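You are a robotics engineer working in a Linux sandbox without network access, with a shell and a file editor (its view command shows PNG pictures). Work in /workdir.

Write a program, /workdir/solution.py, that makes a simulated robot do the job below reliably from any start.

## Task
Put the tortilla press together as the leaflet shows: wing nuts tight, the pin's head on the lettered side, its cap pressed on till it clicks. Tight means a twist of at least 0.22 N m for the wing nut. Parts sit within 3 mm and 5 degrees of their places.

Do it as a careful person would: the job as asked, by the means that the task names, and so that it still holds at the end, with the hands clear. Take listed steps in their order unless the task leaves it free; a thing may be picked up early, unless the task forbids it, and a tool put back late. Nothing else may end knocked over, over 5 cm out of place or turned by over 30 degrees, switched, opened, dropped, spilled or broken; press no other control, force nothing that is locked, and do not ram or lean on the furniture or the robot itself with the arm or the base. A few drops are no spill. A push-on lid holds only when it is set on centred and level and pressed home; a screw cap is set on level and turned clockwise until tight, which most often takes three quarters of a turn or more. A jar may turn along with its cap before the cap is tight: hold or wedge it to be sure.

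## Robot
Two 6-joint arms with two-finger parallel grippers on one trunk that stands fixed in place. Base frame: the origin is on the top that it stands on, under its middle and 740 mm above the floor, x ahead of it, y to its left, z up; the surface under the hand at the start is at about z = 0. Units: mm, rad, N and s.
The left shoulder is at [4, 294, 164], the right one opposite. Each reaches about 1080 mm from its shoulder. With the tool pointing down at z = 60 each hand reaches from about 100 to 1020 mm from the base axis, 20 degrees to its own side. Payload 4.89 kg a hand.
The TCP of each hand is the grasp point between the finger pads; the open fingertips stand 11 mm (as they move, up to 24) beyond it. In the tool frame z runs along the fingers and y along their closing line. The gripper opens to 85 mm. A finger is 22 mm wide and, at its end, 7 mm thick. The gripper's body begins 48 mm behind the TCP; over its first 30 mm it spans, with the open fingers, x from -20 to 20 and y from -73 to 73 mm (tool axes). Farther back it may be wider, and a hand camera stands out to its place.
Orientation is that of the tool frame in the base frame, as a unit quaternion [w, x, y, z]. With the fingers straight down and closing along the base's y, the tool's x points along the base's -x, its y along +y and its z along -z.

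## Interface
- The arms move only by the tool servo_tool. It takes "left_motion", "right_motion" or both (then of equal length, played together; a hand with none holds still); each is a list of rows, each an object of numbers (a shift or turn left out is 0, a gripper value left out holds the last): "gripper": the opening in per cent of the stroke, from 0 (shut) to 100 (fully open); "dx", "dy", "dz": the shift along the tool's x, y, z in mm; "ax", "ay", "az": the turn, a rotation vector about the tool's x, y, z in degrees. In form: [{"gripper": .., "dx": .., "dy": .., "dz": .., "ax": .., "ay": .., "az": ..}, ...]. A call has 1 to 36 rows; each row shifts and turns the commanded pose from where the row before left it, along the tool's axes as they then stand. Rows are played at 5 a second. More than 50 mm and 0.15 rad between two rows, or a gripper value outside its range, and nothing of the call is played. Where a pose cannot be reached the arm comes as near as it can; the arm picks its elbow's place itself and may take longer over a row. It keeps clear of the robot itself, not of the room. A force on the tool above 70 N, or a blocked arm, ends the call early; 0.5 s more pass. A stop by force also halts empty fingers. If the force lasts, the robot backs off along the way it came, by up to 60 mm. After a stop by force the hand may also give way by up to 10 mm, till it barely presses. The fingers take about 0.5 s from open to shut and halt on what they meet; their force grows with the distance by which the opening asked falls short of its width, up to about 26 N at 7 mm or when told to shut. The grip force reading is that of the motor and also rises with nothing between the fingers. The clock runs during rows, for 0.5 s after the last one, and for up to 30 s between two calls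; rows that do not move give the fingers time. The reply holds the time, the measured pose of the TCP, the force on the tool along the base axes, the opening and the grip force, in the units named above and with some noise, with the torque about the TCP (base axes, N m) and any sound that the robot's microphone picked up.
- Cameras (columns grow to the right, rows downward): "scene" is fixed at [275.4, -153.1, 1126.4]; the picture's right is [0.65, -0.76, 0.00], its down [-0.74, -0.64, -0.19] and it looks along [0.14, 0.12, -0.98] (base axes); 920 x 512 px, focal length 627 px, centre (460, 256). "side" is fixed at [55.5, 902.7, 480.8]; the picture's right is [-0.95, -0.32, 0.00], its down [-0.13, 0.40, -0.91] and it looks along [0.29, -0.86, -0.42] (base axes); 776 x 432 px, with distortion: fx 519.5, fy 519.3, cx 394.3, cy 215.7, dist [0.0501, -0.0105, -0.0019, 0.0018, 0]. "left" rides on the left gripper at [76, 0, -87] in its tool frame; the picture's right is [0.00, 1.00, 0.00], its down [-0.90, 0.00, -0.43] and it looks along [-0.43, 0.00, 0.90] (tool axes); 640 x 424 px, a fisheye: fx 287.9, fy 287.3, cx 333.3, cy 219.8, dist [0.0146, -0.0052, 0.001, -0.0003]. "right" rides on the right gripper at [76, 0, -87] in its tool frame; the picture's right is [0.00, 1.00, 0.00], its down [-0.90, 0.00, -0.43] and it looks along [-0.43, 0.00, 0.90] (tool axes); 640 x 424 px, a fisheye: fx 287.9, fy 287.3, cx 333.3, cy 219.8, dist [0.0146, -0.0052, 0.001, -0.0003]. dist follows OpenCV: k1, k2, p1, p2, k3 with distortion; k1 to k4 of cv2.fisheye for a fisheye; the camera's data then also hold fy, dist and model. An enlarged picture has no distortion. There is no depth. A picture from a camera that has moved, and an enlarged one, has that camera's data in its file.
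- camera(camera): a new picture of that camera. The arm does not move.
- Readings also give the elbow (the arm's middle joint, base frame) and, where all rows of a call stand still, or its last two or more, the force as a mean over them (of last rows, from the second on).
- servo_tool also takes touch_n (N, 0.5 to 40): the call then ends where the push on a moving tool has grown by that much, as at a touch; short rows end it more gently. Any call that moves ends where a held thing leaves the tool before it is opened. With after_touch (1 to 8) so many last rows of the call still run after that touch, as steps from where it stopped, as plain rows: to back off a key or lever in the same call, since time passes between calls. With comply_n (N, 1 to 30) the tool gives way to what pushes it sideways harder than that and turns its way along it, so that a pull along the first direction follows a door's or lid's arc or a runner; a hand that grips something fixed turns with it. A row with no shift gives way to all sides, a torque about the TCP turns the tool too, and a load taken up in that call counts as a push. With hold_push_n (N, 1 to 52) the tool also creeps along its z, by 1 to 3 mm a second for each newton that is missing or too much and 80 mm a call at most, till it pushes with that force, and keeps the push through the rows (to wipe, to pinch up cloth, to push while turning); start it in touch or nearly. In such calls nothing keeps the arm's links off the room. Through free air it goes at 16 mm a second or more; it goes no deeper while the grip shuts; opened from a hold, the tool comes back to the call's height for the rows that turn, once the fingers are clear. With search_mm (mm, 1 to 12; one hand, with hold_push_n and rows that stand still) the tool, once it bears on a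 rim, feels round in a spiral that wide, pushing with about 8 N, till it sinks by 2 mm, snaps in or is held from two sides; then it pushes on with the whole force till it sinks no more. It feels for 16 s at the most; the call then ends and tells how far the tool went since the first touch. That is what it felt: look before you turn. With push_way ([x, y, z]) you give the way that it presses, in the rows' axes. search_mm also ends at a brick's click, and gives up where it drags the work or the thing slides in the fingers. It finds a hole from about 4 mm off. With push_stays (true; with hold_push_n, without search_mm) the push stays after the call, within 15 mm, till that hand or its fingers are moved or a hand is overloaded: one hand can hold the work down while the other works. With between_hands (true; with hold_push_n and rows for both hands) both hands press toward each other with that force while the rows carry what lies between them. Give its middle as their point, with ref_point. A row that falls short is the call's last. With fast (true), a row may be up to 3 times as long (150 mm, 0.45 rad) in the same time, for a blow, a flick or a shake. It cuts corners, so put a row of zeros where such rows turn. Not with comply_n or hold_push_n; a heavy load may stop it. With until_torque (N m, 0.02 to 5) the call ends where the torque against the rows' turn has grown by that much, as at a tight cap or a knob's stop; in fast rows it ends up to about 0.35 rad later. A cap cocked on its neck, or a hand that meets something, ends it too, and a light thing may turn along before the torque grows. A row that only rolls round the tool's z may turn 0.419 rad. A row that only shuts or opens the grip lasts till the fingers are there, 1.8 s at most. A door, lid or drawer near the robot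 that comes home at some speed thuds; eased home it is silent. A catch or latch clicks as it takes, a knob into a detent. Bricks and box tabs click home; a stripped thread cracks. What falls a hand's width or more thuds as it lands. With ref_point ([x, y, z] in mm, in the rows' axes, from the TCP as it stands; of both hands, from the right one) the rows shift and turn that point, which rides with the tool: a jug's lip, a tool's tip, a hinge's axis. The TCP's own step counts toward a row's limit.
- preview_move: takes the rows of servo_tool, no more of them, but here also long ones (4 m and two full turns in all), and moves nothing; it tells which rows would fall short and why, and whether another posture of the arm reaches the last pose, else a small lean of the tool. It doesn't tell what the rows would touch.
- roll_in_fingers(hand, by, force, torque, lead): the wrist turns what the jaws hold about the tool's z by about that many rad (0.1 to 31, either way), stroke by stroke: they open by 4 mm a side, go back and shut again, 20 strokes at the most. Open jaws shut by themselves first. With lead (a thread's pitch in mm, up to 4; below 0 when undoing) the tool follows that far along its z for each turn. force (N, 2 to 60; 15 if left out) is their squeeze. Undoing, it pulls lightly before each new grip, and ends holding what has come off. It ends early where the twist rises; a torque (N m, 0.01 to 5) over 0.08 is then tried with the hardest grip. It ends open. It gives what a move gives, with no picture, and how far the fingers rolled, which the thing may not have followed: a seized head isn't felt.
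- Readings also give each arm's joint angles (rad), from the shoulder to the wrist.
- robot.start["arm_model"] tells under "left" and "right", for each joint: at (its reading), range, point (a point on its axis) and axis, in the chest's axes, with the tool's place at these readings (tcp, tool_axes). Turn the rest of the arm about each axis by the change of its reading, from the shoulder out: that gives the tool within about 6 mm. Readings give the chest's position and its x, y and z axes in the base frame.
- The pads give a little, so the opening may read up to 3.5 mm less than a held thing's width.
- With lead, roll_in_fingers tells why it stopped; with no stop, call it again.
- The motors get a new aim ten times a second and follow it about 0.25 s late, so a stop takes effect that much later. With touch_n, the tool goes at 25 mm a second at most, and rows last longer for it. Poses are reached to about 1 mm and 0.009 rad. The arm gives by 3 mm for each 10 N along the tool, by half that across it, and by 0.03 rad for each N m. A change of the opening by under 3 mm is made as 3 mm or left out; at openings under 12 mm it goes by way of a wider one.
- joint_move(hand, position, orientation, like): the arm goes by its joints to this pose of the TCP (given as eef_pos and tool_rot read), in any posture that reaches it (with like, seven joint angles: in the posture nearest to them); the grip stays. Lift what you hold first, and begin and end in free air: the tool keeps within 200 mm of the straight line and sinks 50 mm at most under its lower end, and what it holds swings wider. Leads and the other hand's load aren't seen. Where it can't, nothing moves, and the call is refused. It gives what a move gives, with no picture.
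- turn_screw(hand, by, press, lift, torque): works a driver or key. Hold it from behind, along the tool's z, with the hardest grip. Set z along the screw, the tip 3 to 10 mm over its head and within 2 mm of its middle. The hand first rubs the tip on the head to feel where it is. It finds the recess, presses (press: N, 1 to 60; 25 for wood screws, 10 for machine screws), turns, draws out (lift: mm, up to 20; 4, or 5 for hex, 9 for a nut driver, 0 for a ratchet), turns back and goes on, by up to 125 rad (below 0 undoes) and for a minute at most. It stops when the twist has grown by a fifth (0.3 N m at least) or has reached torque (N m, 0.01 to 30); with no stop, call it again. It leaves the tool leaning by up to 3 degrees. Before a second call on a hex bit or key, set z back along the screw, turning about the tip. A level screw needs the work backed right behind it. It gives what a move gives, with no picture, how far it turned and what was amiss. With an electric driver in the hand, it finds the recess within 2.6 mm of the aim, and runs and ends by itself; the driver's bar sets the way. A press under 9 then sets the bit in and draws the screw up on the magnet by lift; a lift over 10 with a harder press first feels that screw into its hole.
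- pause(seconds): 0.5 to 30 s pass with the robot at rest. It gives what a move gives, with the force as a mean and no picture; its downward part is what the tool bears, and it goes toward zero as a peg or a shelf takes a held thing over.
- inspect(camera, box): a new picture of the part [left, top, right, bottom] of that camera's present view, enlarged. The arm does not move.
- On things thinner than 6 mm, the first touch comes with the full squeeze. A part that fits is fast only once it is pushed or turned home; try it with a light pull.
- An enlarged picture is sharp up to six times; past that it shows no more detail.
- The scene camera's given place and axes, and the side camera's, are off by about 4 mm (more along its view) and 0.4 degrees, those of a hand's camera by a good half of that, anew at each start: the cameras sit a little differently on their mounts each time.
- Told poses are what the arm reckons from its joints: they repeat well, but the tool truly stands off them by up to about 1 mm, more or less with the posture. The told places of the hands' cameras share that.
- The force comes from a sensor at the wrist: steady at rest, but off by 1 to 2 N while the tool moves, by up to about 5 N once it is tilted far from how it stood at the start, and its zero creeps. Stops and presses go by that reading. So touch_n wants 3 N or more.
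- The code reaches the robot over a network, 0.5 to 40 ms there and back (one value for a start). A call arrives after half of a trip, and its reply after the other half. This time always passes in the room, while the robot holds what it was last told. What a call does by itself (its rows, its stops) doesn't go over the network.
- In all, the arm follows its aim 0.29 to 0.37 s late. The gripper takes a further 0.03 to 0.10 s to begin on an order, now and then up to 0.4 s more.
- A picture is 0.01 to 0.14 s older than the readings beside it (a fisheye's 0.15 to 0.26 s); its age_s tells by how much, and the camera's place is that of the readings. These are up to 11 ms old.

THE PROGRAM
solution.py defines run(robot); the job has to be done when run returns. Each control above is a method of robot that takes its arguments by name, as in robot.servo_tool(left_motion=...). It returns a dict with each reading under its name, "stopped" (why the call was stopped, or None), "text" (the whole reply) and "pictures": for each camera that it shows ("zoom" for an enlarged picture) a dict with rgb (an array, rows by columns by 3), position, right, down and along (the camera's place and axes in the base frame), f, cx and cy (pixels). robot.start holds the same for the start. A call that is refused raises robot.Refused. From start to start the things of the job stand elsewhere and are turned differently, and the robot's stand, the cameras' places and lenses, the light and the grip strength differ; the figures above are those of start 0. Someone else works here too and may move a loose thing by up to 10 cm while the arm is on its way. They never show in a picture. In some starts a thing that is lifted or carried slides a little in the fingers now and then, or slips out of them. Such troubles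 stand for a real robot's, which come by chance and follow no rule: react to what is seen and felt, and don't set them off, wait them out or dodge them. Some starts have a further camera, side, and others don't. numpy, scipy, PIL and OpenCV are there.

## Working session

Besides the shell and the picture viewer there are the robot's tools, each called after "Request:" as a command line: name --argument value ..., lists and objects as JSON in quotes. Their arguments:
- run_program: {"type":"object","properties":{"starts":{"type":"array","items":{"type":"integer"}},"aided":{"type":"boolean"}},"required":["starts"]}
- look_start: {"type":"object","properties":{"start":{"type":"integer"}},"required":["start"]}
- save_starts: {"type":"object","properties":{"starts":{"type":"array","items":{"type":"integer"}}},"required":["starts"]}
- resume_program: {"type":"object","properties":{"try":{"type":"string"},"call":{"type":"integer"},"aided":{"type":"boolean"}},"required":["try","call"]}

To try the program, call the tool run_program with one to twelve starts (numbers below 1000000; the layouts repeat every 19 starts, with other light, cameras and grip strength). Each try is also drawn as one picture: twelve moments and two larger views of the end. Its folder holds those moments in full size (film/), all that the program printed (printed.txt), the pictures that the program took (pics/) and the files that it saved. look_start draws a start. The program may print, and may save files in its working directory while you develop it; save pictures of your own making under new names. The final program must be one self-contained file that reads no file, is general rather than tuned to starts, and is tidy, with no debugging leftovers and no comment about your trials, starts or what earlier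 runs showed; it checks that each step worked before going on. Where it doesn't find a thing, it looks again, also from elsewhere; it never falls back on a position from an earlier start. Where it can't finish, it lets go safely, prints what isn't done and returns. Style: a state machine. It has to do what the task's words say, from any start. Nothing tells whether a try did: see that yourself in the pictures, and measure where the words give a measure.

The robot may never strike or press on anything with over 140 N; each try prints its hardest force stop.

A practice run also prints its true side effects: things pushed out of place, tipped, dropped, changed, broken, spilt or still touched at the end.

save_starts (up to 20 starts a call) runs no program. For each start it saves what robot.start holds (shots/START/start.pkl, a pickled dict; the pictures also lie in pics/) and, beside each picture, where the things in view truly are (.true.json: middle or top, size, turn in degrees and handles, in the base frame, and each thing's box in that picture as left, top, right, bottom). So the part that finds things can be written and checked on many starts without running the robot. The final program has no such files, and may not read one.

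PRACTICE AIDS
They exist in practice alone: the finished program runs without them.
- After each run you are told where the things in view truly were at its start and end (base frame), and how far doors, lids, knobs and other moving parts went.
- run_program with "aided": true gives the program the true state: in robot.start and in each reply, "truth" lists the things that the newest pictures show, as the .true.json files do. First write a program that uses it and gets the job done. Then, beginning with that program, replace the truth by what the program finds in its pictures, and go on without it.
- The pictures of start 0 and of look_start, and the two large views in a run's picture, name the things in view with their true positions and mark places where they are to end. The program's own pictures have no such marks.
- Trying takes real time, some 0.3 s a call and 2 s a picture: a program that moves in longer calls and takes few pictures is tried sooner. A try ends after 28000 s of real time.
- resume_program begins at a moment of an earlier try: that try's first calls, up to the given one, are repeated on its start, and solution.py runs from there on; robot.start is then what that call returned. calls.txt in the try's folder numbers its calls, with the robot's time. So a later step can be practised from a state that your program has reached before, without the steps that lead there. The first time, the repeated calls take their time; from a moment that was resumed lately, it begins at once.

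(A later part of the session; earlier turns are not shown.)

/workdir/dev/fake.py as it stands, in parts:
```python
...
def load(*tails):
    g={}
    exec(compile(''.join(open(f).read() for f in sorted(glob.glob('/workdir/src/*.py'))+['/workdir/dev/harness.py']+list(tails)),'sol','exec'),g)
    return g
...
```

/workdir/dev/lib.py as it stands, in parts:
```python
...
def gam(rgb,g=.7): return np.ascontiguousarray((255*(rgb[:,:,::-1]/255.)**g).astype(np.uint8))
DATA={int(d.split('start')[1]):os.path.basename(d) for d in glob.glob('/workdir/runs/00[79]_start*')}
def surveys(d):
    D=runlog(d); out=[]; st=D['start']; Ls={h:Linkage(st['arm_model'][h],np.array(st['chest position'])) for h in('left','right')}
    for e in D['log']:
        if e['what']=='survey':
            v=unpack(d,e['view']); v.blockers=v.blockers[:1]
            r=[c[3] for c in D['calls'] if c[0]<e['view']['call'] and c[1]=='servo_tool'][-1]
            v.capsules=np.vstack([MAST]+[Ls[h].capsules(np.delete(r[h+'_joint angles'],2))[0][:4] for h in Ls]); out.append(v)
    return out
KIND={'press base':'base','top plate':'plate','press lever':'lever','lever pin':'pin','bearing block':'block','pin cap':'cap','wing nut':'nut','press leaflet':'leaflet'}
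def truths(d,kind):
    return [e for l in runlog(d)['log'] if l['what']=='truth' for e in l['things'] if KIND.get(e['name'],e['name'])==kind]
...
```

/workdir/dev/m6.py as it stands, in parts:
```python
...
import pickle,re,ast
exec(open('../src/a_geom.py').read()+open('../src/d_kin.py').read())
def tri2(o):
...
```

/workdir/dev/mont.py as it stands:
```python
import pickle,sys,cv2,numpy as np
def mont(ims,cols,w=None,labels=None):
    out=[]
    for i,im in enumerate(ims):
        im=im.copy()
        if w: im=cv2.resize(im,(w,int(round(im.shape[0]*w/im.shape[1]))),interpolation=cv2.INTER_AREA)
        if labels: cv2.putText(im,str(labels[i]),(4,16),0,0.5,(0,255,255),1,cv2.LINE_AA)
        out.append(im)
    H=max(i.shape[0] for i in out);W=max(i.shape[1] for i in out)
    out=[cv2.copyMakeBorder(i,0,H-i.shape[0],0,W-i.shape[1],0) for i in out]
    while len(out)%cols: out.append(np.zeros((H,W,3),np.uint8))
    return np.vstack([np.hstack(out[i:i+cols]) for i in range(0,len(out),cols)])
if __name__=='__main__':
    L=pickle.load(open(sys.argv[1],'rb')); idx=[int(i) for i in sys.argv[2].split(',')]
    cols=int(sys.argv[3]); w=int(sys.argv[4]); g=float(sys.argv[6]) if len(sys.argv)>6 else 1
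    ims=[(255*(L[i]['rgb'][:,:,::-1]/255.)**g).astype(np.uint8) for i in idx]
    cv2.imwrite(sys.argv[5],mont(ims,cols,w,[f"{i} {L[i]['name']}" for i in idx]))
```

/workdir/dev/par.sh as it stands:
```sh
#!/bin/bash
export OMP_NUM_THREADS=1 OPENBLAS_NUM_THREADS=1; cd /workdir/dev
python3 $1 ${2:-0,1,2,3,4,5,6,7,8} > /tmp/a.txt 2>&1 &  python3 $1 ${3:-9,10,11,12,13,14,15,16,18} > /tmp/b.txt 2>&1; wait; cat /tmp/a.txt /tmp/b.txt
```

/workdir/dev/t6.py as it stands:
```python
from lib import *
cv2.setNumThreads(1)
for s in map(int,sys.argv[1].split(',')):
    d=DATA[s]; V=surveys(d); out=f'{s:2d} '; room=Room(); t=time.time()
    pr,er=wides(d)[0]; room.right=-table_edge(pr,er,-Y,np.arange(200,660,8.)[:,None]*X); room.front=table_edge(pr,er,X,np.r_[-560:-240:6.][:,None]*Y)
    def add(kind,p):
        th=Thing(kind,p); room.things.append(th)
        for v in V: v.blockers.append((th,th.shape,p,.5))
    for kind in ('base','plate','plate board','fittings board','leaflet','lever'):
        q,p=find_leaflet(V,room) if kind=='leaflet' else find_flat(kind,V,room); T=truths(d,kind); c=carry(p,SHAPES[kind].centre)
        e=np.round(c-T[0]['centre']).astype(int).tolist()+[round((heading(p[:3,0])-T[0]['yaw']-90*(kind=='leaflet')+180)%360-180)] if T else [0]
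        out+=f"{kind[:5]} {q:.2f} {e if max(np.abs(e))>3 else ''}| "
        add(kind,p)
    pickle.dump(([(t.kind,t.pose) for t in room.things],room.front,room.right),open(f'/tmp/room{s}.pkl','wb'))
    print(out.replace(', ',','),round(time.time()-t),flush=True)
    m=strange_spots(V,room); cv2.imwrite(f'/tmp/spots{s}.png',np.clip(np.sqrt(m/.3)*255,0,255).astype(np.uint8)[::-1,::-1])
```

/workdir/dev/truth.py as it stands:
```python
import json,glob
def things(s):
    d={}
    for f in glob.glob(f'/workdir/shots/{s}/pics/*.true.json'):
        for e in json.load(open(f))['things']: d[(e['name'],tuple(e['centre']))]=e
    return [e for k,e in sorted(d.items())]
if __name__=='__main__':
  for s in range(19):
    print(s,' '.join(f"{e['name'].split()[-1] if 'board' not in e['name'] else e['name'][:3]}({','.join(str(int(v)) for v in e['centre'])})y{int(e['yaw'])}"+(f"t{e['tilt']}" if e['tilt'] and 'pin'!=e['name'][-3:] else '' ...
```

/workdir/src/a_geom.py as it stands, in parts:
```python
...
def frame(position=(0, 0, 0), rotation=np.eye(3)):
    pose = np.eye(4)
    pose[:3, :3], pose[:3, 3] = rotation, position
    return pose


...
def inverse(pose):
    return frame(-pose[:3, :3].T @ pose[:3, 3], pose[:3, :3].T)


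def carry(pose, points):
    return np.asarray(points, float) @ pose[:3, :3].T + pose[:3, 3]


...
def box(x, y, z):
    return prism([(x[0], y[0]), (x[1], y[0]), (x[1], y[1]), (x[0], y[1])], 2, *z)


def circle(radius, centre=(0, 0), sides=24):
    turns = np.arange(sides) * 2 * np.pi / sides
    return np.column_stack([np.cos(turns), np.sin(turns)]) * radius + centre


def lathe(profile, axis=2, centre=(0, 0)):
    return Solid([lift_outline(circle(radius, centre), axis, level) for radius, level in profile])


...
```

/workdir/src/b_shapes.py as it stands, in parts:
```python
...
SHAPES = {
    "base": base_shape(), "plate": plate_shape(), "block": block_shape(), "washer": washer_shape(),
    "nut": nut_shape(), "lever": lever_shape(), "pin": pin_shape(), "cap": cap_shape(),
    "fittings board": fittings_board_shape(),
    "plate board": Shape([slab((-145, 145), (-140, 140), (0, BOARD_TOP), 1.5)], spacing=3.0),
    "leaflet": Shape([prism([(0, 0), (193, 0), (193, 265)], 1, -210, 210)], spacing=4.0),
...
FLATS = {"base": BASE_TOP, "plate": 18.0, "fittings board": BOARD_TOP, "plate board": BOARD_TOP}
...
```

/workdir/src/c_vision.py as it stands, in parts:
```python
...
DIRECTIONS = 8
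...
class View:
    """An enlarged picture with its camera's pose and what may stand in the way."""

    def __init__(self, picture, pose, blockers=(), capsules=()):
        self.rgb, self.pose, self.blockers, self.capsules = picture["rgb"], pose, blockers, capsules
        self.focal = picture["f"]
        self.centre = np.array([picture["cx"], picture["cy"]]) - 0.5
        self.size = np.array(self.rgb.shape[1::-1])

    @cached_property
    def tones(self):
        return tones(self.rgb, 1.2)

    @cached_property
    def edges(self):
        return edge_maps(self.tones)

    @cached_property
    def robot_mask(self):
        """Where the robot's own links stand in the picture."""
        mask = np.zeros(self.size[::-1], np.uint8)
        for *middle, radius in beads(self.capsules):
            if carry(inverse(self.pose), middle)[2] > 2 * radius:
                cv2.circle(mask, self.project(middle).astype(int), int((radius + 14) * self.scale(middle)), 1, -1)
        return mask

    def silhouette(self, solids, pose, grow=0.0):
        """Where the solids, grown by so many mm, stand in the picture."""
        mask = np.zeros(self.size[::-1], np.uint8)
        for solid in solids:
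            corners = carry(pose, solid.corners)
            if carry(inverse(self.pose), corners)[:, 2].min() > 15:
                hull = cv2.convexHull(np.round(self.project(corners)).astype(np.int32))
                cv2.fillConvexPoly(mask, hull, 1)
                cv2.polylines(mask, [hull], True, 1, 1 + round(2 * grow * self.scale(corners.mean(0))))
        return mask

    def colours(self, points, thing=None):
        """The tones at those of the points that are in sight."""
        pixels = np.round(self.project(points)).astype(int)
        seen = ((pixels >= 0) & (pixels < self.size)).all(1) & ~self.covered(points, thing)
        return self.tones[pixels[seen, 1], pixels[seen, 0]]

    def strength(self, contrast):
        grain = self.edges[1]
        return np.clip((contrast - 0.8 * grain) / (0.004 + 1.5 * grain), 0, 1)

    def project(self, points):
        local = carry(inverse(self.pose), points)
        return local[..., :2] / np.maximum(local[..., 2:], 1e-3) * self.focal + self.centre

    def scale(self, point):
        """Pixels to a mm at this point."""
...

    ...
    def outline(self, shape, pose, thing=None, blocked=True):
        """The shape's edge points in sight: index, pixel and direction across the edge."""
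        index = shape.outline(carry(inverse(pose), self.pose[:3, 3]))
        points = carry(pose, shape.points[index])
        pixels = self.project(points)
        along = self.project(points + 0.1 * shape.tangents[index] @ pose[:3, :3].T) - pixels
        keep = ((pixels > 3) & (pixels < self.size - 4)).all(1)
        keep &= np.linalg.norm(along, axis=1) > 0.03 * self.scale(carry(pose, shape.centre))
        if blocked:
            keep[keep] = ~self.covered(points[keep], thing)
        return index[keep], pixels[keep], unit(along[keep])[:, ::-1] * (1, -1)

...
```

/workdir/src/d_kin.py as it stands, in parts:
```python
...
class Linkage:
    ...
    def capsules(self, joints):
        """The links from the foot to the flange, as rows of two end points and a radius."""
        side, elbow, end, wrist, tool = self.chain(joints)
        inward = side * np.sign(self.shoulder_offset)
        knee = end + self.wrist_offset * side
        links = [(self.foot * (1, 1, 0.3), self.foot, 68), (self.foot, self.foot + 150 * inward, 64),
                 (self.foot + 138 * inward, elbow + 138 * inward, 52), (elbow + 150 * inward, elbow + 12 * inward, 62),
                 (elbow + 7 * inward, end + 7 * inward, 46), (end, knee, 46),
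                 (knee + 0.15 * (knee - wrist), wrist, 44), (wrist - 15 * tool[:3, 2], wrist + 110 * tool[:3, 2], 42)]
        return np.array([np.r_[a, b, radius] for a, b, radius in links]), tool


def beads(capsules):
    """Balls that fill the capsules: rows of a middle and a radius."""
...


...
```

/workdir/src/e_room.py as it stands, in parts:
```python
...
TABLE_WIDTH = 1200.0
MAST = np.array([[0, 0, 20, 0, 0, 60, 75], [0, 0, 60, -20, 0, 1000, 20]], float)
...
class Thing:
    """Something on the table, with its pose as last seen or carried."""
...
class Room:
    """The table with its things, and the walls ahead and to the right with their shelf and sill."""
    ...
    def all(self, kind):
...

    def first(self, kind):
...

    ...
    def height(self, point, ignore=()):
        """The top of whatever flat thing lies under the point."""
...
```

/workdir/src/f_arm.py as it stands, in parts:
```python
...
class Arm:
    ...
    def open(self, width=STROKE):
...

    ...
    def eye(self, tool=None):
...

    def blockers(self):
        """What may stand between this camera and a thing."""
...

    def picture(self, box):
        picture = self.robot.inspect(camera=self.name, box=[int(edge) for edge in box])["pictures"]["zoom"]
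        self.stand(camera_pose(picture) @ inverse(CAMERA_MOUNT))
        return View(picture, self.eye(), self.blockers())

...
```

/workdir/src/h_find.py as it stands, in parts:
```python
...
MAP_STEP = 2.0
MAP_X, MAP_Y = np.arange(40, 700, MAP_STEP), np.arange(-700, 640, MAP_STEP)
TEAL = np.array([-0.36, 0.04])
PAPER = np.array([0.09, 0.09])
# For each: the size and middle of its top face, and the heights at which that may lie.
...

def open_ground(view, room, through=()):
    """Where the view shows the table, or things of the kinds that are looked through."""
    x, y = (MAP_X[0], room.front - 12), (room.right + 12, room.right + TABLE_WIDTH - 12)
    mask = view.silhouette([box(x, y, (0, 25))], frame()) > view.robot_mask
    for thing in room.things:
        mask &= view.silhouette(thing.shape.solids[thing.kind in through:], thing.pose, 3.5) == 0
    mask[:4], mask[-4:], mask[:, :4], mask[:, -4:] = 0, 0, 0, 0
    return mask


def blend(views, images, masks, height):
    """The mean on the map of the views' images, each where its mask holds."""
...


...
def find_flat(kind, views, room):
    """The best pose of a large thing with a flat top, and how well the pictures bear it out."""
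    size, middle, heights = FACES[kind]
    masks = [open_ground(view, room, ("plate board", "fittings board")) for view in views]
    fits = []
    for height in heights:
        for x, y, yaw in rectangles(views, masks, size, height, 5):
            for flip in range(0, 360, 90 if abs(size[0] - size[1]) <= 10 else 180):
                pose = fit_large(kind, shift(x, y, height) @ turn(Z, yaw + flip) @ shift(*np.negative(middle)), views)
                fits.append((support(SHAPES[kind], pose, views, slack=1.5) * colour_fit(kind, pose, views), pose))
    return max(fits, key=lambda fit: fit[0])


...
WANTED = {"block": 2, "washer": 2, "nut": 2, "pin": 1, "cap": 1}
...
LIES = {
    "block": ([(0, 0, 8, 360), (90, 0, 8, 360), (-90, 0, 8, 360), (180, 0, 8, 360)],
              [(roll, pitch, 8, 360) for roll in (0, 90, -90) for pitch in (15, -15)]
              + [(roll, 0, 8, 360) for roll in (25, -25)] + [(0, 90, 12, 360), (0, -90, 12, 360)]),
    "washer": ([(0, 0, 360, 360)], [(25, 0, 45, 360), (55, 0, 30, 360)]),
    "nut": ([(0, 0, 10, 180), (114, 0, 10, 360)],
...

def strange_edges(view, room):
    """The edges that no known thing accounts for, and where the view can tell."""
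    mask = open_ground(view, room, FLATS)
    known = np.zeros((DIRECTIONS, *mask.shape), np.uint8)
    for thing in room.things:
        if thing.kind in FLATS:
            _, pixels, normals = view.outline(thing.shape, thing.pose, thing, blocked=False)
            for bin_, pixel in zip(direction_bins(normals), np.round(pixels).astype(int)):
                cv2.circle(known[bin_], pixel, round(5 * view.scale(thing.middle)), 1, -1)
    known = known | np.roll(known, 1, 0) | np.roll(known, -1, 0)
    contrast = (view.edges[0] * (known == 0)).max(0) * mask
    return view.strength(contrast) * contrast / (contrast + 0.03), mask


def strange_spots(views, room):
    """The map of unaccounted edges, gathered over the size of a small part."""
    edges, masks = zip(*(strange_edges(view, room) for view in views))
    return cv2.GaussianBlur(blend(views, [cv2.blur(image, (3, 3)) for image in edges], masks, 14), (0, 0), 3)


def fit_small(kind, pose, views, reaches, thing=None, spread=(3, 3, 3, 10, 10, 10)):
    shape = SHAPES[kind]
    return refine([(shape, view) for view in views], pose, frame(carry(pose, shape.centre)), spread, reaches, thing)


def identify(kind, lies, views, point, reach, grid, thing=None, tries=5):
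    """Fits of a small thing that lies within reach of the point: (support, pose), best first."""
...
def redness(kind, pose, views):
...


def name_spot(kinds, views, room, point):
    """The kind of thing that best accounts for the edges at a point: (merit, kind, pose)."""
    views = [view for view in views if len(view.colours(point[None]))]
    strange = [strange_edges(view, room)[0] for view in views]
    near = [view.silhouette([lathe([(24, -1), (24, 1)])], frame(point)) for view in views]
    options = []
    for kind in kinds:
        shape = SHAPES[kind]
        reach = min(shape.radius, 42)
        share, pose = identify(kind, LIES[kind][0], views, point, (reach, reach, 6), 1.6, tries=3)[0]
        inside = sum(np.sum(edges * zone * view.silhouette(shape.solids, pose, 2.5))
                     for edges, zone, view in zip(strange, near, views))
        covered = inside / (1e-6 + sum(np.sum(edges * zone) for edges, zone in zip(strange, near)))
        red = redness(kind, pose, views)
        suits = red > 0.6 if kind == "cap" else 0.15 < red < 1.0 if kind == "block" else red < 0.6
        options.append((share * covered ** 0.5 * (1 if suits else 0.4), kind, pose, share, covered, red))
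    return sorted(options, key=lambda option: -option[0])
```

View /workdir/my/a.png

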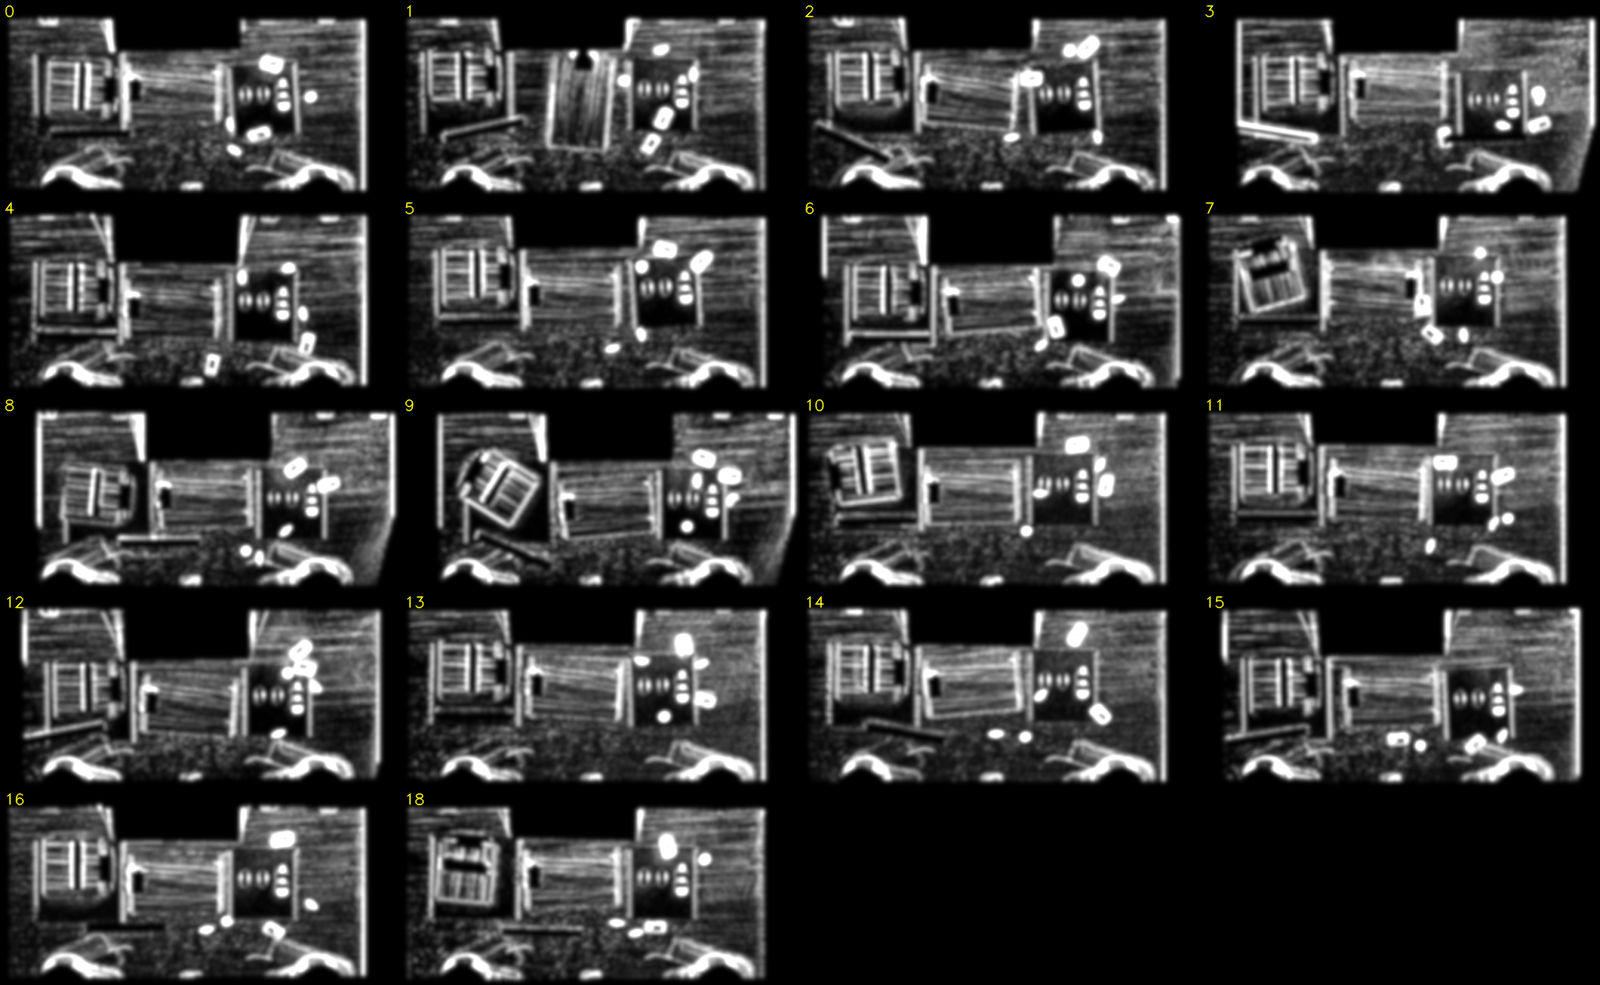

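View /workdir/start0/pics/000_scene.png

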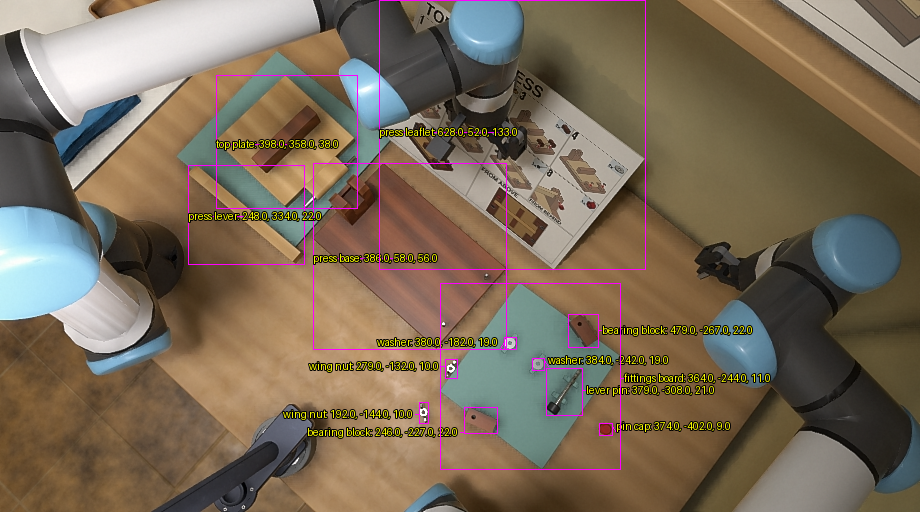

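```bash
cd /workdir/dev; cat > t7.py <<'E'
from lib import *
s=int(sys.argv[1]); d=DATA[s]; V=surveys(d); room=Room()
th,room.front,room.right=pickle.load(open(f'/tmp/room{s}.pkl','rb')); room.things=[Thing(*t) for t in th]
for v in V: v.blockers+=[(t,t.shape,t.pose,.5) for t in room.things]
ims=[]
for v in V[:4]:
    im=gam(v.rgb); e,m=strange_edges(v,room); im[m==0]=im[m==0]//2+np.array([60,0,0],np.uint8); im[...,2]=np.maximum(im[...,2],(np.clip(e*2.5,0,1)*255).astype(np.uint8)); ims.append(im)
print(V[0].size,V[0].focal,V[0].scale(np.array([346,-200,0])),room.front,room.right)
cv2.imwrite('/workdir/my/a.png',mont(ims,2))
E
python3 t7.py 4
```

```text
[640 640] 519.6 1.0094435718043406 696.0 -592.0
```

View /workdir/my/a.png

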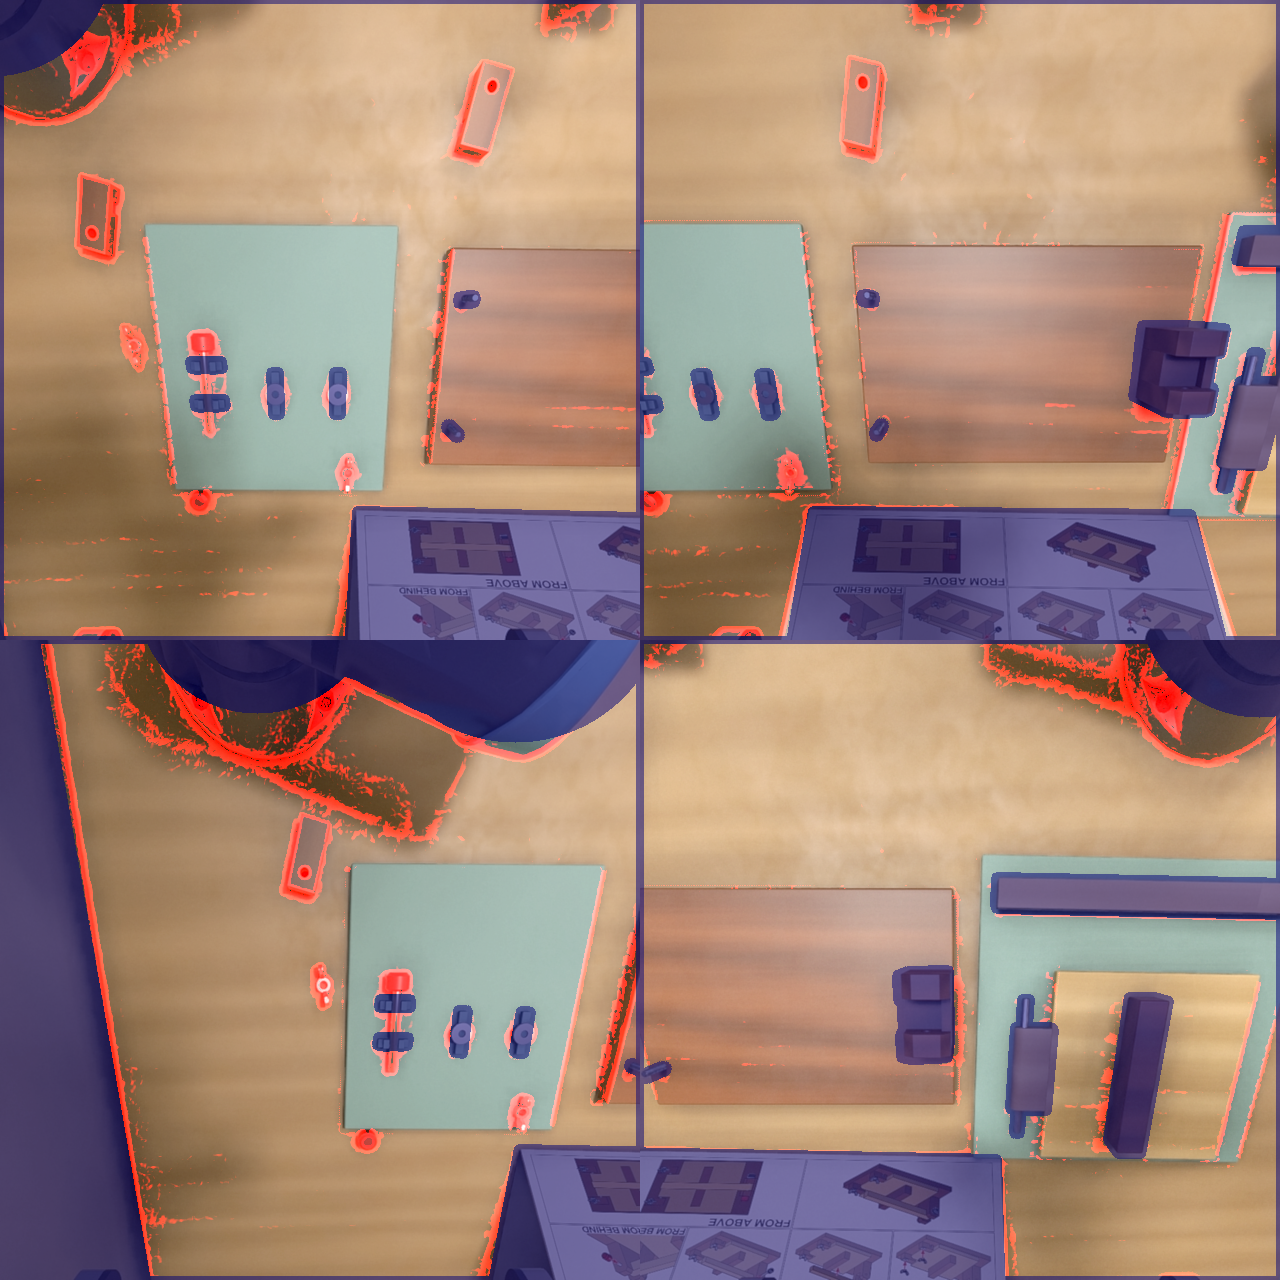

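```bash
cd /workdir; python3 - <<'E'
import re
p='src/h_find.py'; s=open(p).read()
a=s.index('def strange_edges'); b=s.index('def fit_small')
s=s[:a]+'''def strange_edges(view, room):
    """The edges in each direction that no known thing accounts for, and where the view can tell."""
    mask = open_ground(view, room, FLATS)
    for thing in room.things:
        if thing.kind in FLATS:
            for corner in carry(thing.pose, thing.shape.solids[0].corners[2::5]):
                cv2.circle(mask, view.project(corner).astype(int), round(7 * view.scale(corner)), 0, -1)
    contrast = view.edges[0] * mask
    return view.strength(contrast) * contrast / (contrast + 0.04), mask


def strange_spots(views, room):
    """The map of places where unaccounted edges cross, as they do all round a small part."""
    crossings, masks = [], []
    for view in views:
        edges, mask = strange_edges(view, room)
        gathered = np.array([cv2.GaussianBlur(image, (0, 0), 6 * view.focal / view.pose[2, 3]) for image in edges])
        crossings.append(np.minimum(gathered, np.roll(gathered, DIRECTIONS // 2, 0)).mean(0))
        masks.append(cv2.dilate(mask, np.ones((17, 17), np.uint8)))
    return blend(views, crossings, masks, 14)[..., 0]


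'''+s[b:]
s=s.replace('''    x, y = (MAP_X[0], room.front - 12), (room.right + 12, room.right + TABLE_WIDTH - 12)
''','''    x, y = (MAP_X[0], room.front - 12), (room.right + 20, room.right + TABLE_WIDTH + 40)
''')
s=s.replace('np.arange(-700, 640, MAP_STEP)','np.arange(-700, 660, MAP_STEP)')
s=s.replace('''mask = view.silhouette([box(x, y, (0, 25))], frame()) > view.robot_mask''','''mask = (view.silhouette([box(x, y, (0, 25))], frame()) > view.robot_mask).astype(np.uint8)''')
s=s.replace('''        mask &= view.silhouette(thing.shape.solids[thing.kind in through:], thing.pose, 3.5) == 0
''','''        margin = 16 if thing.kind == "leaflet" else 3.5
        mask &= 1 - view.silhouette(thing.shape.solids[thing.kind in through:], thing.pose, margin)
''')
open(p,'w').write(s)
p='src/c_vision.py'; s=open(p).read()
a=s.index('    @cached_property\n    def robot_mask'); b=s.index('    def silhouette')
s=s[:a]+'''    @cached_property
    def robot_mask(self):
        """Where the robot's own links and fingers stand in the picture."""
        _, fingers, tool, _ = self.blockers[0]
        mask = self.silhouette(fingers.solids, tool, 2)
        for *middle, radius in beads(self.capsules):
            depth = carry(inverse(self.pose), middle)[2]
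            if depth > 2 * radius:
                slant = np.linalg.norm(middle - self.pose[:3, 3]) / depth
                cv2.circle(mask, self.project(middle).astype(int), int((radius + 22) * slant * self.scale(middle)), 1, -1)
        return mask

'''+s[b:]
open(p,'w').write(s)
p='src/d_kin.py'; s=open(p).read()
s=s.replace("(self.foot * (1, 1, 0.3), self.foot, 68)","(self.foot * (1, 1, 0), self.foot, 68)")
open(p,'w').write(s)
p='src/f_arm.py'; s=open(p).read()
s=s.replace('''        return View(picture, self.eye(), self.blockers())''','''        links = [arm.linkage.capsules(arm.joints)[0] for arm in (self, self.partner)]
        return View(picture, self.eye(), self.blockers(), np.vstack([MAST, links[0][:4], links[1]]))''')
open(p,'w').write(s)
E
cd dev; ./par.sh t6.py; python3 - <<'E'
import cv2,sys
sys.path.insert(0,'.')
from mont import mont
S=[s for s in range(19) if s!=17]
cv2.imwrite('/workdir/my/a.png',mont([cv2.imread(f'/tmp/spots{s}.png') for s in S],4,400,S))
E
```

```text
 0 base 0.77 | plate 0.79 | plate 0.57 | fitti 0.57 | leafl 0.84 [3,-7,1,0]| lever 0.81 [0,2,-5,1]|  13
 1 base 0.67 [3,1,-4,0]| plate 0.56 | plate 0.68 [0,3,1,180]| fitti 0.73 | leafl 0.85 [5,3,-3,1]| lever 0.85 |  12
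 2 base 0.80 | plate 0.77 | plate 0.85 | fitti 0.67 | leafl 0.88 | lever 0.95 |  12
 3 base 0.77 | plate 0.80 | plate 0.53 | fitti 0.74 | leafl 0.84 [4,2,3,0]| lever 0.79 |  12
 4 base 0.64 [3,-4,-3,0]| plate 0.77 | plate 0.86 [2,-2,1,180]| fitti 0.72 | leafl 0.86 [6,-3,-3,0]| lever 0.89 |  11
 5 base 0.77 | plate 0.83 | plate 0.86 | fitti 0.73 | leafl 0.90 | lever 0.96 |  12
 6 base 0.56 | plate 0.82 | plate 0.86 | fitti 0.76 | leafl 0.64 [2,-10,1,1]| lever 0.71 [-4,-3,0,180]|  11
 7 base 0.80 | plate 0.73 | plate 0.86 [0,-1,1,180]| fitti 0.71 | leafl 0.89 | lever 0.91 |  12
 8 base 0.77 | plate 0.87 | plate 0.63 [0,0,2,-180]| fitti 0.62 | leafl 0.72 [5,-8,-1,0]| lever 0.70 [0,-1,-3,-179]|  11
 9 base 0.86 | plate 0.87 | plate 0.79 [0,-1,1,180]| fitti 0.67 | leafl 0.88 | lever 0.76 |  12
10 base 0.61 | plate 0.59 | plate 0.76 [-1,0,5,180]| fitti 0.70 | leafl 0.89 [0,-3,5,0]| lever 0.53 |  13
11 base 0.66 | plate 0.73 | plate 0.85 [0,1,1,-180]| fitti 0.66 | leafl 0.87 | lever 0.96 |  12
12 base 0.73 | plate 0.87 | plate 0.81 | fitti 0.61 | leafl 0.88 | lever 0.94 |  12
13 base 0.82 | plate 0.79 | plate 0.85 [0,1,1,180]| fitti 0.69 | leafl 0.87 | lever 0.93 |  12
14 base 0.69 | plate 0.84 | plate 0.84 | fitti 0.70 | leafl 0.88 [5,-1,-1,0]| lever 0.85 [1,1,-7,0]|  12
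15 base 0.71 | plate 0.85 | plate 0.60 | fitti 0.71 | leafl 0.83 [0,0,4,-1]| lever 0.85 |  11
16 base 0.76 | plate 0.65 | plate 0.88 [-1,0,1,180]| fitti 0.65 | leafl 0.88 | lever 0.96 |  12
18 base 0.74 | plate 0.81 | plate 0.81 | fitti 0.69 | leafl 0.89 | lever 0.68 |  11
```

View /workdir/my/a.png

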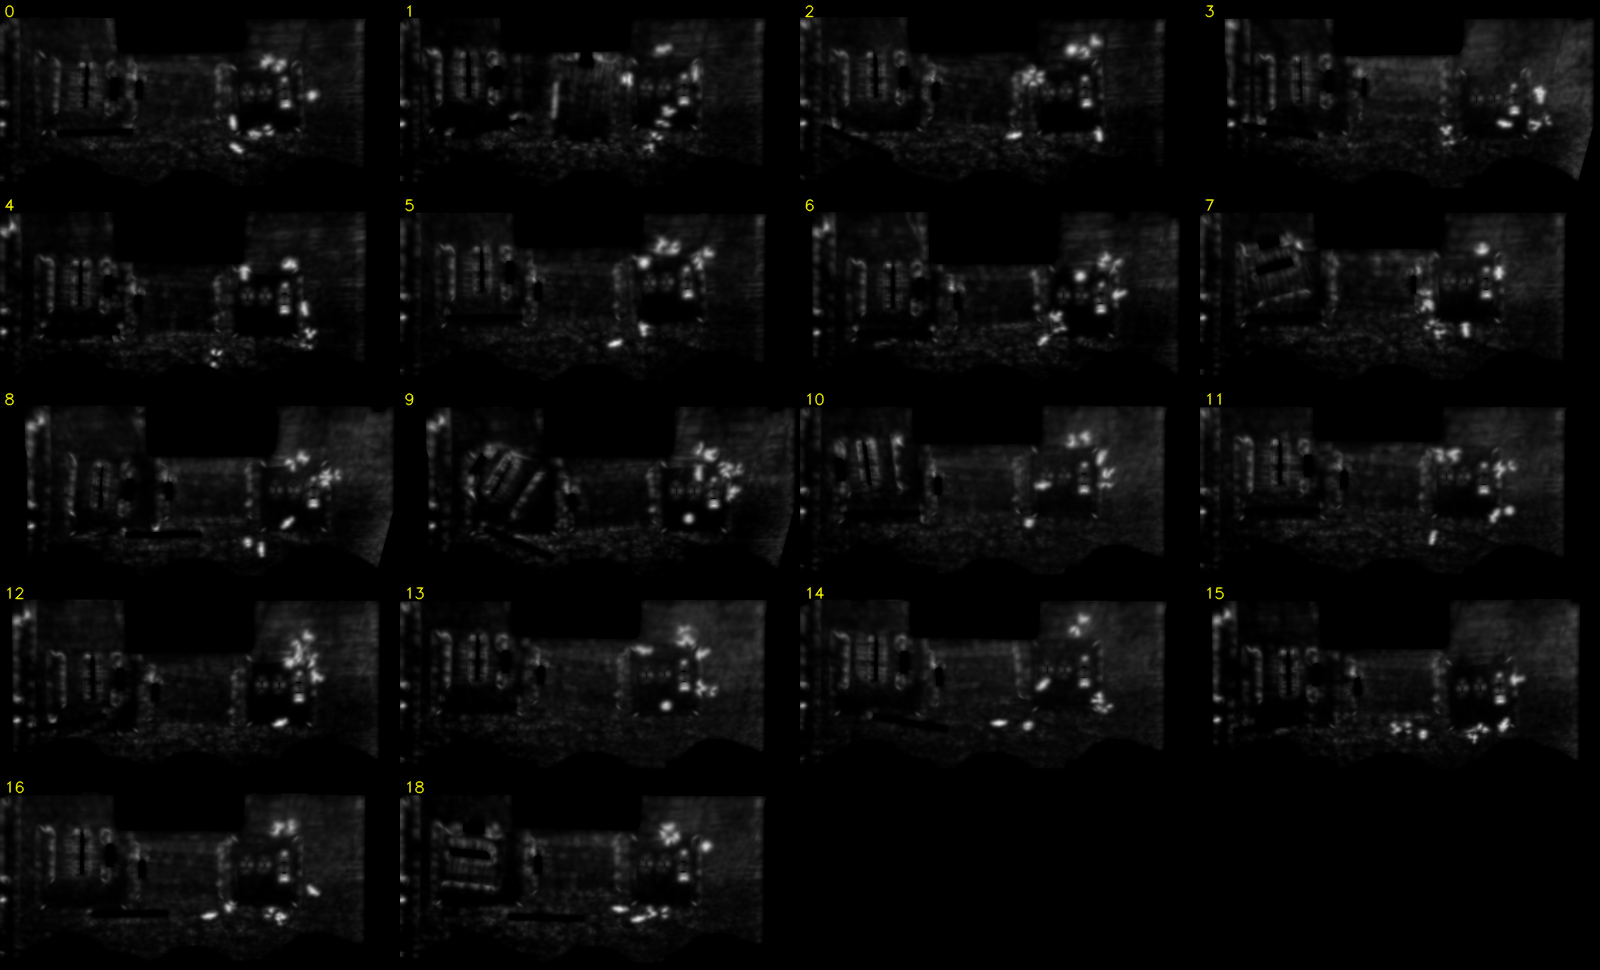

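```bash
cd /workdir; python3 - <<'E'
p='src/h_find.py'; s=open(p).read()
s=s.replace('''def open_ground(view, room, through=()):
    """Where the view shows the table, or things of the kinds that are looked through."""
    x, y = (MAP_X[0], room.front - 12), (room.right + 20, room.right + TABLE_WIDTH + 40)
''','''def open_ground(view, room, through, overhang=-20):
    """Where the view shows the table, or things of the kinds that are looked through."""
    x, y = (MAP_X[0], room.front - 12), (room.right + 20, room.right + TABLE_WIDTH + overhang)
''')
s=s.replace('''    masks = [open_ground(view, room, ("plate board", "fittings board")) for view in views]
    fits''','''    masks = [open_ground(view, room, BOARDS, 40) for view in views]
    fits''')
s=s.replace('open_ground(view, room, ("plate board", "fittings board"))','open_ground(view, room, BOARDS)')
s=s.replace('PAPER = np','BOARDS = ("plate board", "fittings board")\nPAPER = np')
a=s.index('def name_spot')
s=s[:a]+'''def name_spot(kinds, views, room, point):
    """The kind of thing that best accounts for the edges at a point: (merit, kind, pose)."""
    views = [view for view in views if len(view.colours(point[None]))]
    strange = [strange_edges(view, room)[0].max(0) * view.silhouette([lathe([(20, -1), (20, 1)])], frame(point))
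               for view in views]
    options = []
    for kind in kinds:
        shape = SHAPES[kind]
        reach = min(shape.radius, 42)
        share, pose = identify(kind, LIES[kind][0], views, point, (reach, reach, 6), 1.6, tries=3)[0]
        inside = sum(np.sum(edges * view.silhouette(shape.solids, pose, 2.5)) for edges, view in zip(strange, views))
        covered = inside / (1e-6 + sum(np.sum(edges) for edges in strange))
        red = redness(kind, pose, views)
        suits = red > 0.6 if kind == "cap" else 0.15 < red < 1.0 if kind == "block" else red < 0.6
        options.append((share * covered ** 0.5 * (1 if suits else 0.4), kind, pose, share, covered, red))
    return sorted(options, key=lambda option: -option[0])
'''
open(p,'w').write(s)
E
cd dev; cat > t8.py <<'E'
from lib import *
cv2.setNumThreads(1)
for s in map(int,sys.argv[1].split(',')):
    d=DATA[s]; V=surveys(d); room=Room(); t0=time.time()
    th,room.front,room.right=pickle.load(open(f'/tmp/room{s}.pkl','rb'))
    def add(kind,p):
        th=Thing(kind,p); room.things.append(th)
        for v in V: v.blockers.append((th,th.shape,p,.5))
    for t in th: add(*t)
    B=room.first('fittings board').pose; out=f'{s} '
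    T=[e for k in WANTED for e in truths(d,k)]
    for kind,loc in (('washer',(-60,20,19)),('washer',(0,20,19)),('pin',(65,11,21))):
        q,p=identify(kind,LIES[kind][0],V,carry(B,loc),(8,8,3),1.6,tries=3)[0]; c=carry(p,SHAPES[kind].centre)
        e=min(T,key=lambda e:np.linalg.norm(e['centre']-c)); out+=f"{kind[:1]}{q:.2f}/{np.linalg.norm(e['centre']-c):.0f} "; add(kind,p)
    tried=[]
    for k in range(7):
        m=strange_spots(V,room)
        for c in tried: cv2.circle(m,c,8,0,-1)
        _,h,_,c=cv2.minMaxLoc(m); tried.append(c); pt=np.array([MAP_X[c[1]],MAP_Y[c[0]],0]); pt[2]=room.height(pt)+11
        o=name_spot(('block','nut','cap'),V,room,pt); b=o[0]; c=carry(b[2],SHAPES[b[1]].centre)
        e=min(T,key=lambda e:np.linalg.norm(e['centre']-c)); dd=np.linalg.norm(e['centre']-c); ok=KIND.get(e['name'],e['name'])==b[1] and dd<12
        out+=f"| {h:.2f} {b[1][0]}{b[0]:.2f}>{o[1][0]:.2f}"+(f"/{dd:.0f}" if ok else ' none' if dd>25 else f" WRONG {e['name']} {dd:.0f} {[(x[1],np.round(x[3:],2).tolist()) for x in o]}")
        if b[0]>.35: add(b[1],b[2])
    print(out,round(time.time()-t0),flush=True)
E
./par.sh t8.py
```

```text
0 w0.96/2 w0.94/2 p0.65/2 | 0.21 n0.62>0.24/2| 0.20 n0.56>0.26/2| 0.19 c0.54>0.24/4| 0.15 b0.67>0.29/3| 0.13 b0.66>0.25/3| 0.09 c0.40>0.33 none| 0.05 n0.39>0.18 none 8
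Traceback (most recent call last):
  File "/workdir/dev/t8.py", line 20, in <module>
    o=name_spot(('block','nut','cap'),V,room,pt); b=o[0]; c=carry(b[2],SHAPES[b[1]].centre)
  File "all", line 1247, in name_spot
  File "all", line 1231, in redness
ValueError: need at least one array to concatenate
9 w0.95/1 w0.97/1 p0.66/3 | 0.19 c0.82>0.11/1| 0.17 b0.66>0.17/2| 0.16 n0.52>0.27/1| 0.16 n0.56>0.19/2| 0.14 b0.59>0.25/1| 0.11 n0.31>0.09 none| 0.06 b0.30>0.20 none 8
10 w0.94/1 w0.93/1 p0.66/2 | 0.19 c0.69>0.25/1| 0.18 n0.64>0.20/2| 0.18 n0.47>0.34/3| 0.17 b0.75>0.42/2| 0.16 b0.65>0.24/2| 0.14 b0.36>0.25 none| 0.10 c0.29>0.16 none 9
11 w0.96/1 w0.95/1 p0.65/2 | 0.20 n0.68>0.21/2| 0.18 c0.66>0.24/1| 0.16 n0.59>0.19/2| 0.16 b0.67>0.30/1| 0.15 b0.80>0.27/2| 0.07 n0.29>0.20 none| 0.06 b0.35>0.21 none 9
12 w0.89/2 w0.89/1 p0.59/5 | 0.25 n0.57>0.18/1| 0.21 c0.47>0.24/8| 0.18 n0.47>0.35/3| 0.16 b0.76>0.32/2| 0.15 b0.62>0.23/2| 0.08 c0.36>0.22 none| 0.06 n0.20>0.14 none 8
13 w0.98/1 w0.97/1 p0.64/1 | 0.19 c0.68>0.09/1| 0.16 n0.40>0.32 WRONG wing nut 14 [('nut', [0.56, 0.51, 0.27]), ('block', [0.33, 0.95, 0.25]), ('cap', [0.51, 0.56, 0.24])]| 0.15 b0.64>0.27/2| 0.14 b0.56>0.11/1| 0.13 n0.44>0.22/2| 0.09 c0.37>0.24 none| 0.05 b0.20>0.19 none 9
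14 w0.95/3 w0.94/3 p0.69/4 | 0.24 n0.58>0.26/3| 0.19 n0.60>0.17/3| 0.18 c0.64>0.18/3| 0.17 b0.62>0.35/3| 0.15 b0.78>0.34/4| 0.10 b0.47>0.41 none| 0.05 n0.26>0.20 none 9
15 w0.95/2 w0.93/2 p0.61/2 | 0.22 n0.69>0.27/3| 0.20 c0.77>0.19/2| 0.18 n0.39>0.25/10| 0.16 b0.85>0.17/2| 0.13 b0.65>0.25/2| 0.10 b0.40>0.37 none| 0.05 n0.31>0.12 none 8
16 w0.81/2 w0.81/3 p0.65/2 | 0.24 n0.57>0.28/2| 0.20 n0.57>0.24/3| 0.20 b0.61>0.26/2| 0.18 c0.45>0.09/2| 0.15 b0.63>0.25/3| 0.08 b0.49>0.33 none| 0.06 n0.23>0.21 none 8
18 w0.98/2 w0.97/2 p0.61/2 | 0.23 n0.71>0.23/2| 0.23 n0.66>0.14/2| 0.21 c0.54>0.21/9| 0.16 b0.75>0.30/3| 0.14 b0.83>0.25/2| 0.09 c0.34>0.24 none| 0.05 b0.30>0.20 none 8
```

```bash
cd /workdir; python3 - <<'E'
p='src/h_find.py'; s=open(p).read()
s=s.replace('''    views = [view for view in views if len(view.colours(point[None]))]
''','''    views = [view for view in views if view.contains(view.project(point))]
''')
open(p,'w').write(s)
p='src/c_vision.py'; s=open(p).read()
s=s.replace('''    def colours(self, points, thing=None):''','''    def contains(self, pixels):
        return ((pixels > 3) & (pixels < self.size - 4)).all(-1)

    def colours(self, points, thing=None):''')
s=s.replace("seen = ((pixels >= 0) & (pixels < self.size)).all(1) & ~self.covered(points, thing)","seen = self.contains(pixels) & ~self.covered(points, thing)")
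s=s.replace('''        keep = ((pixels > 3) & (pixels < self.size - 4)).all(1)
        keep &= np.linalg.norm(along, axis=1) > 0.03 * self.scale(carry(pose, shape.centre))
''','''        keep = self.contains(pixels) & (np.linalg.norm(along, axis=1) > 0.03 * self.scale(carry(pose, shape.centre)))
''')
open(p,'w').write(s)
E
cd dev; sed -i "s/' none' if dd>25/f' none {np.round(carry(inverse(B),pt))}' if dd>25/; s/range(7)/range(6)/" t8.py; ./par.sh t8.py 0,1,2,3,4,5,6,7,8 10,14,15,16 | sed 's/| 0\.[0-9]* [nbc]0\.[5-9][0-9]>0\.[0-9]*\/[0-4]//g'
```

```text
0 w0.96/2 w0.94/2 p0.65/2 | 0.09 c0.27>0.13 none [-439.   97.   33.] 8
1 w0.96/2 w0.95/2 p0.64/3 | 0.24 c0.48>0.32/4| 0.14 n0.48>0.19/3| 0.12 n0.49>0.26/2| 0.09 b0.31>0.11 none [-220.  120.   10.] 8
2 w0.90/2 w0.90/2 p0.64/3 | 0.22 c0.52>0.26/7| 0.11 b0.35>0.10 none [-451.   95.   34.] 8
3 w0.96/3 w0.97/2 p0.69/4 | 0.07 b0.29>0.20 none [-455.  119.   37.] 8
4 w0.86/4 w0.85/4 p0.60/4 | 0.21 c0.49>0.39/5| 0.18 n0.45>0.12/4| 0.06 c0.30>0.25 none [-449.   44.   33.] 8
5 w0.93/2 w0.92/2 p0.69/2 | 0.20 n0.45>0.29/1| 0.13 b0.35>0.20 none [-452.   64.   33.] 8
6 w0.95/2 w0.94/2 p0.61/7 | 0.13 c0.34>0.21 none [-443.   44.   32.] 8
7 w0.88/2 w0.85/2 p0.67/2 | 0.22 c0.53>0.12/5| 0.20 n0.36>0.24/11| 0.13 b0.19>0.13 none [-572.  144.   22.] 9
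8 w0.93/2 w0.96/2 p0.64/3 | 0.17 b0.58>0.14/5| 0.16 b0.63>0.34/8| 0.13 n0.26>0.15 none [-466. -110.   11.] 8
10 w0.94/1 w0.93/1 p0.66/2 | 0.18 n0.47>0.34/3| 0.14 b0.36>0.25 none [-565.  138.   25.] 8
14 w0.95/3 w0.94/3 p0.69/4 | 0.10 c0.32>0.28 none [-446.   37.   33.] 8
15 w0.95/2 w0.93/2 p0.61/2 | 0.18 n0.39>0.25/10| 0.10 c0.35>0.13 none [-428.   91.   32.] 7
16 w0.81/2 w0.81/3 p0.65/2 | 0.18 c0.45>0.09/2| 0.08 c0.30>0.11 none [-431.   48.   34.] 8
```

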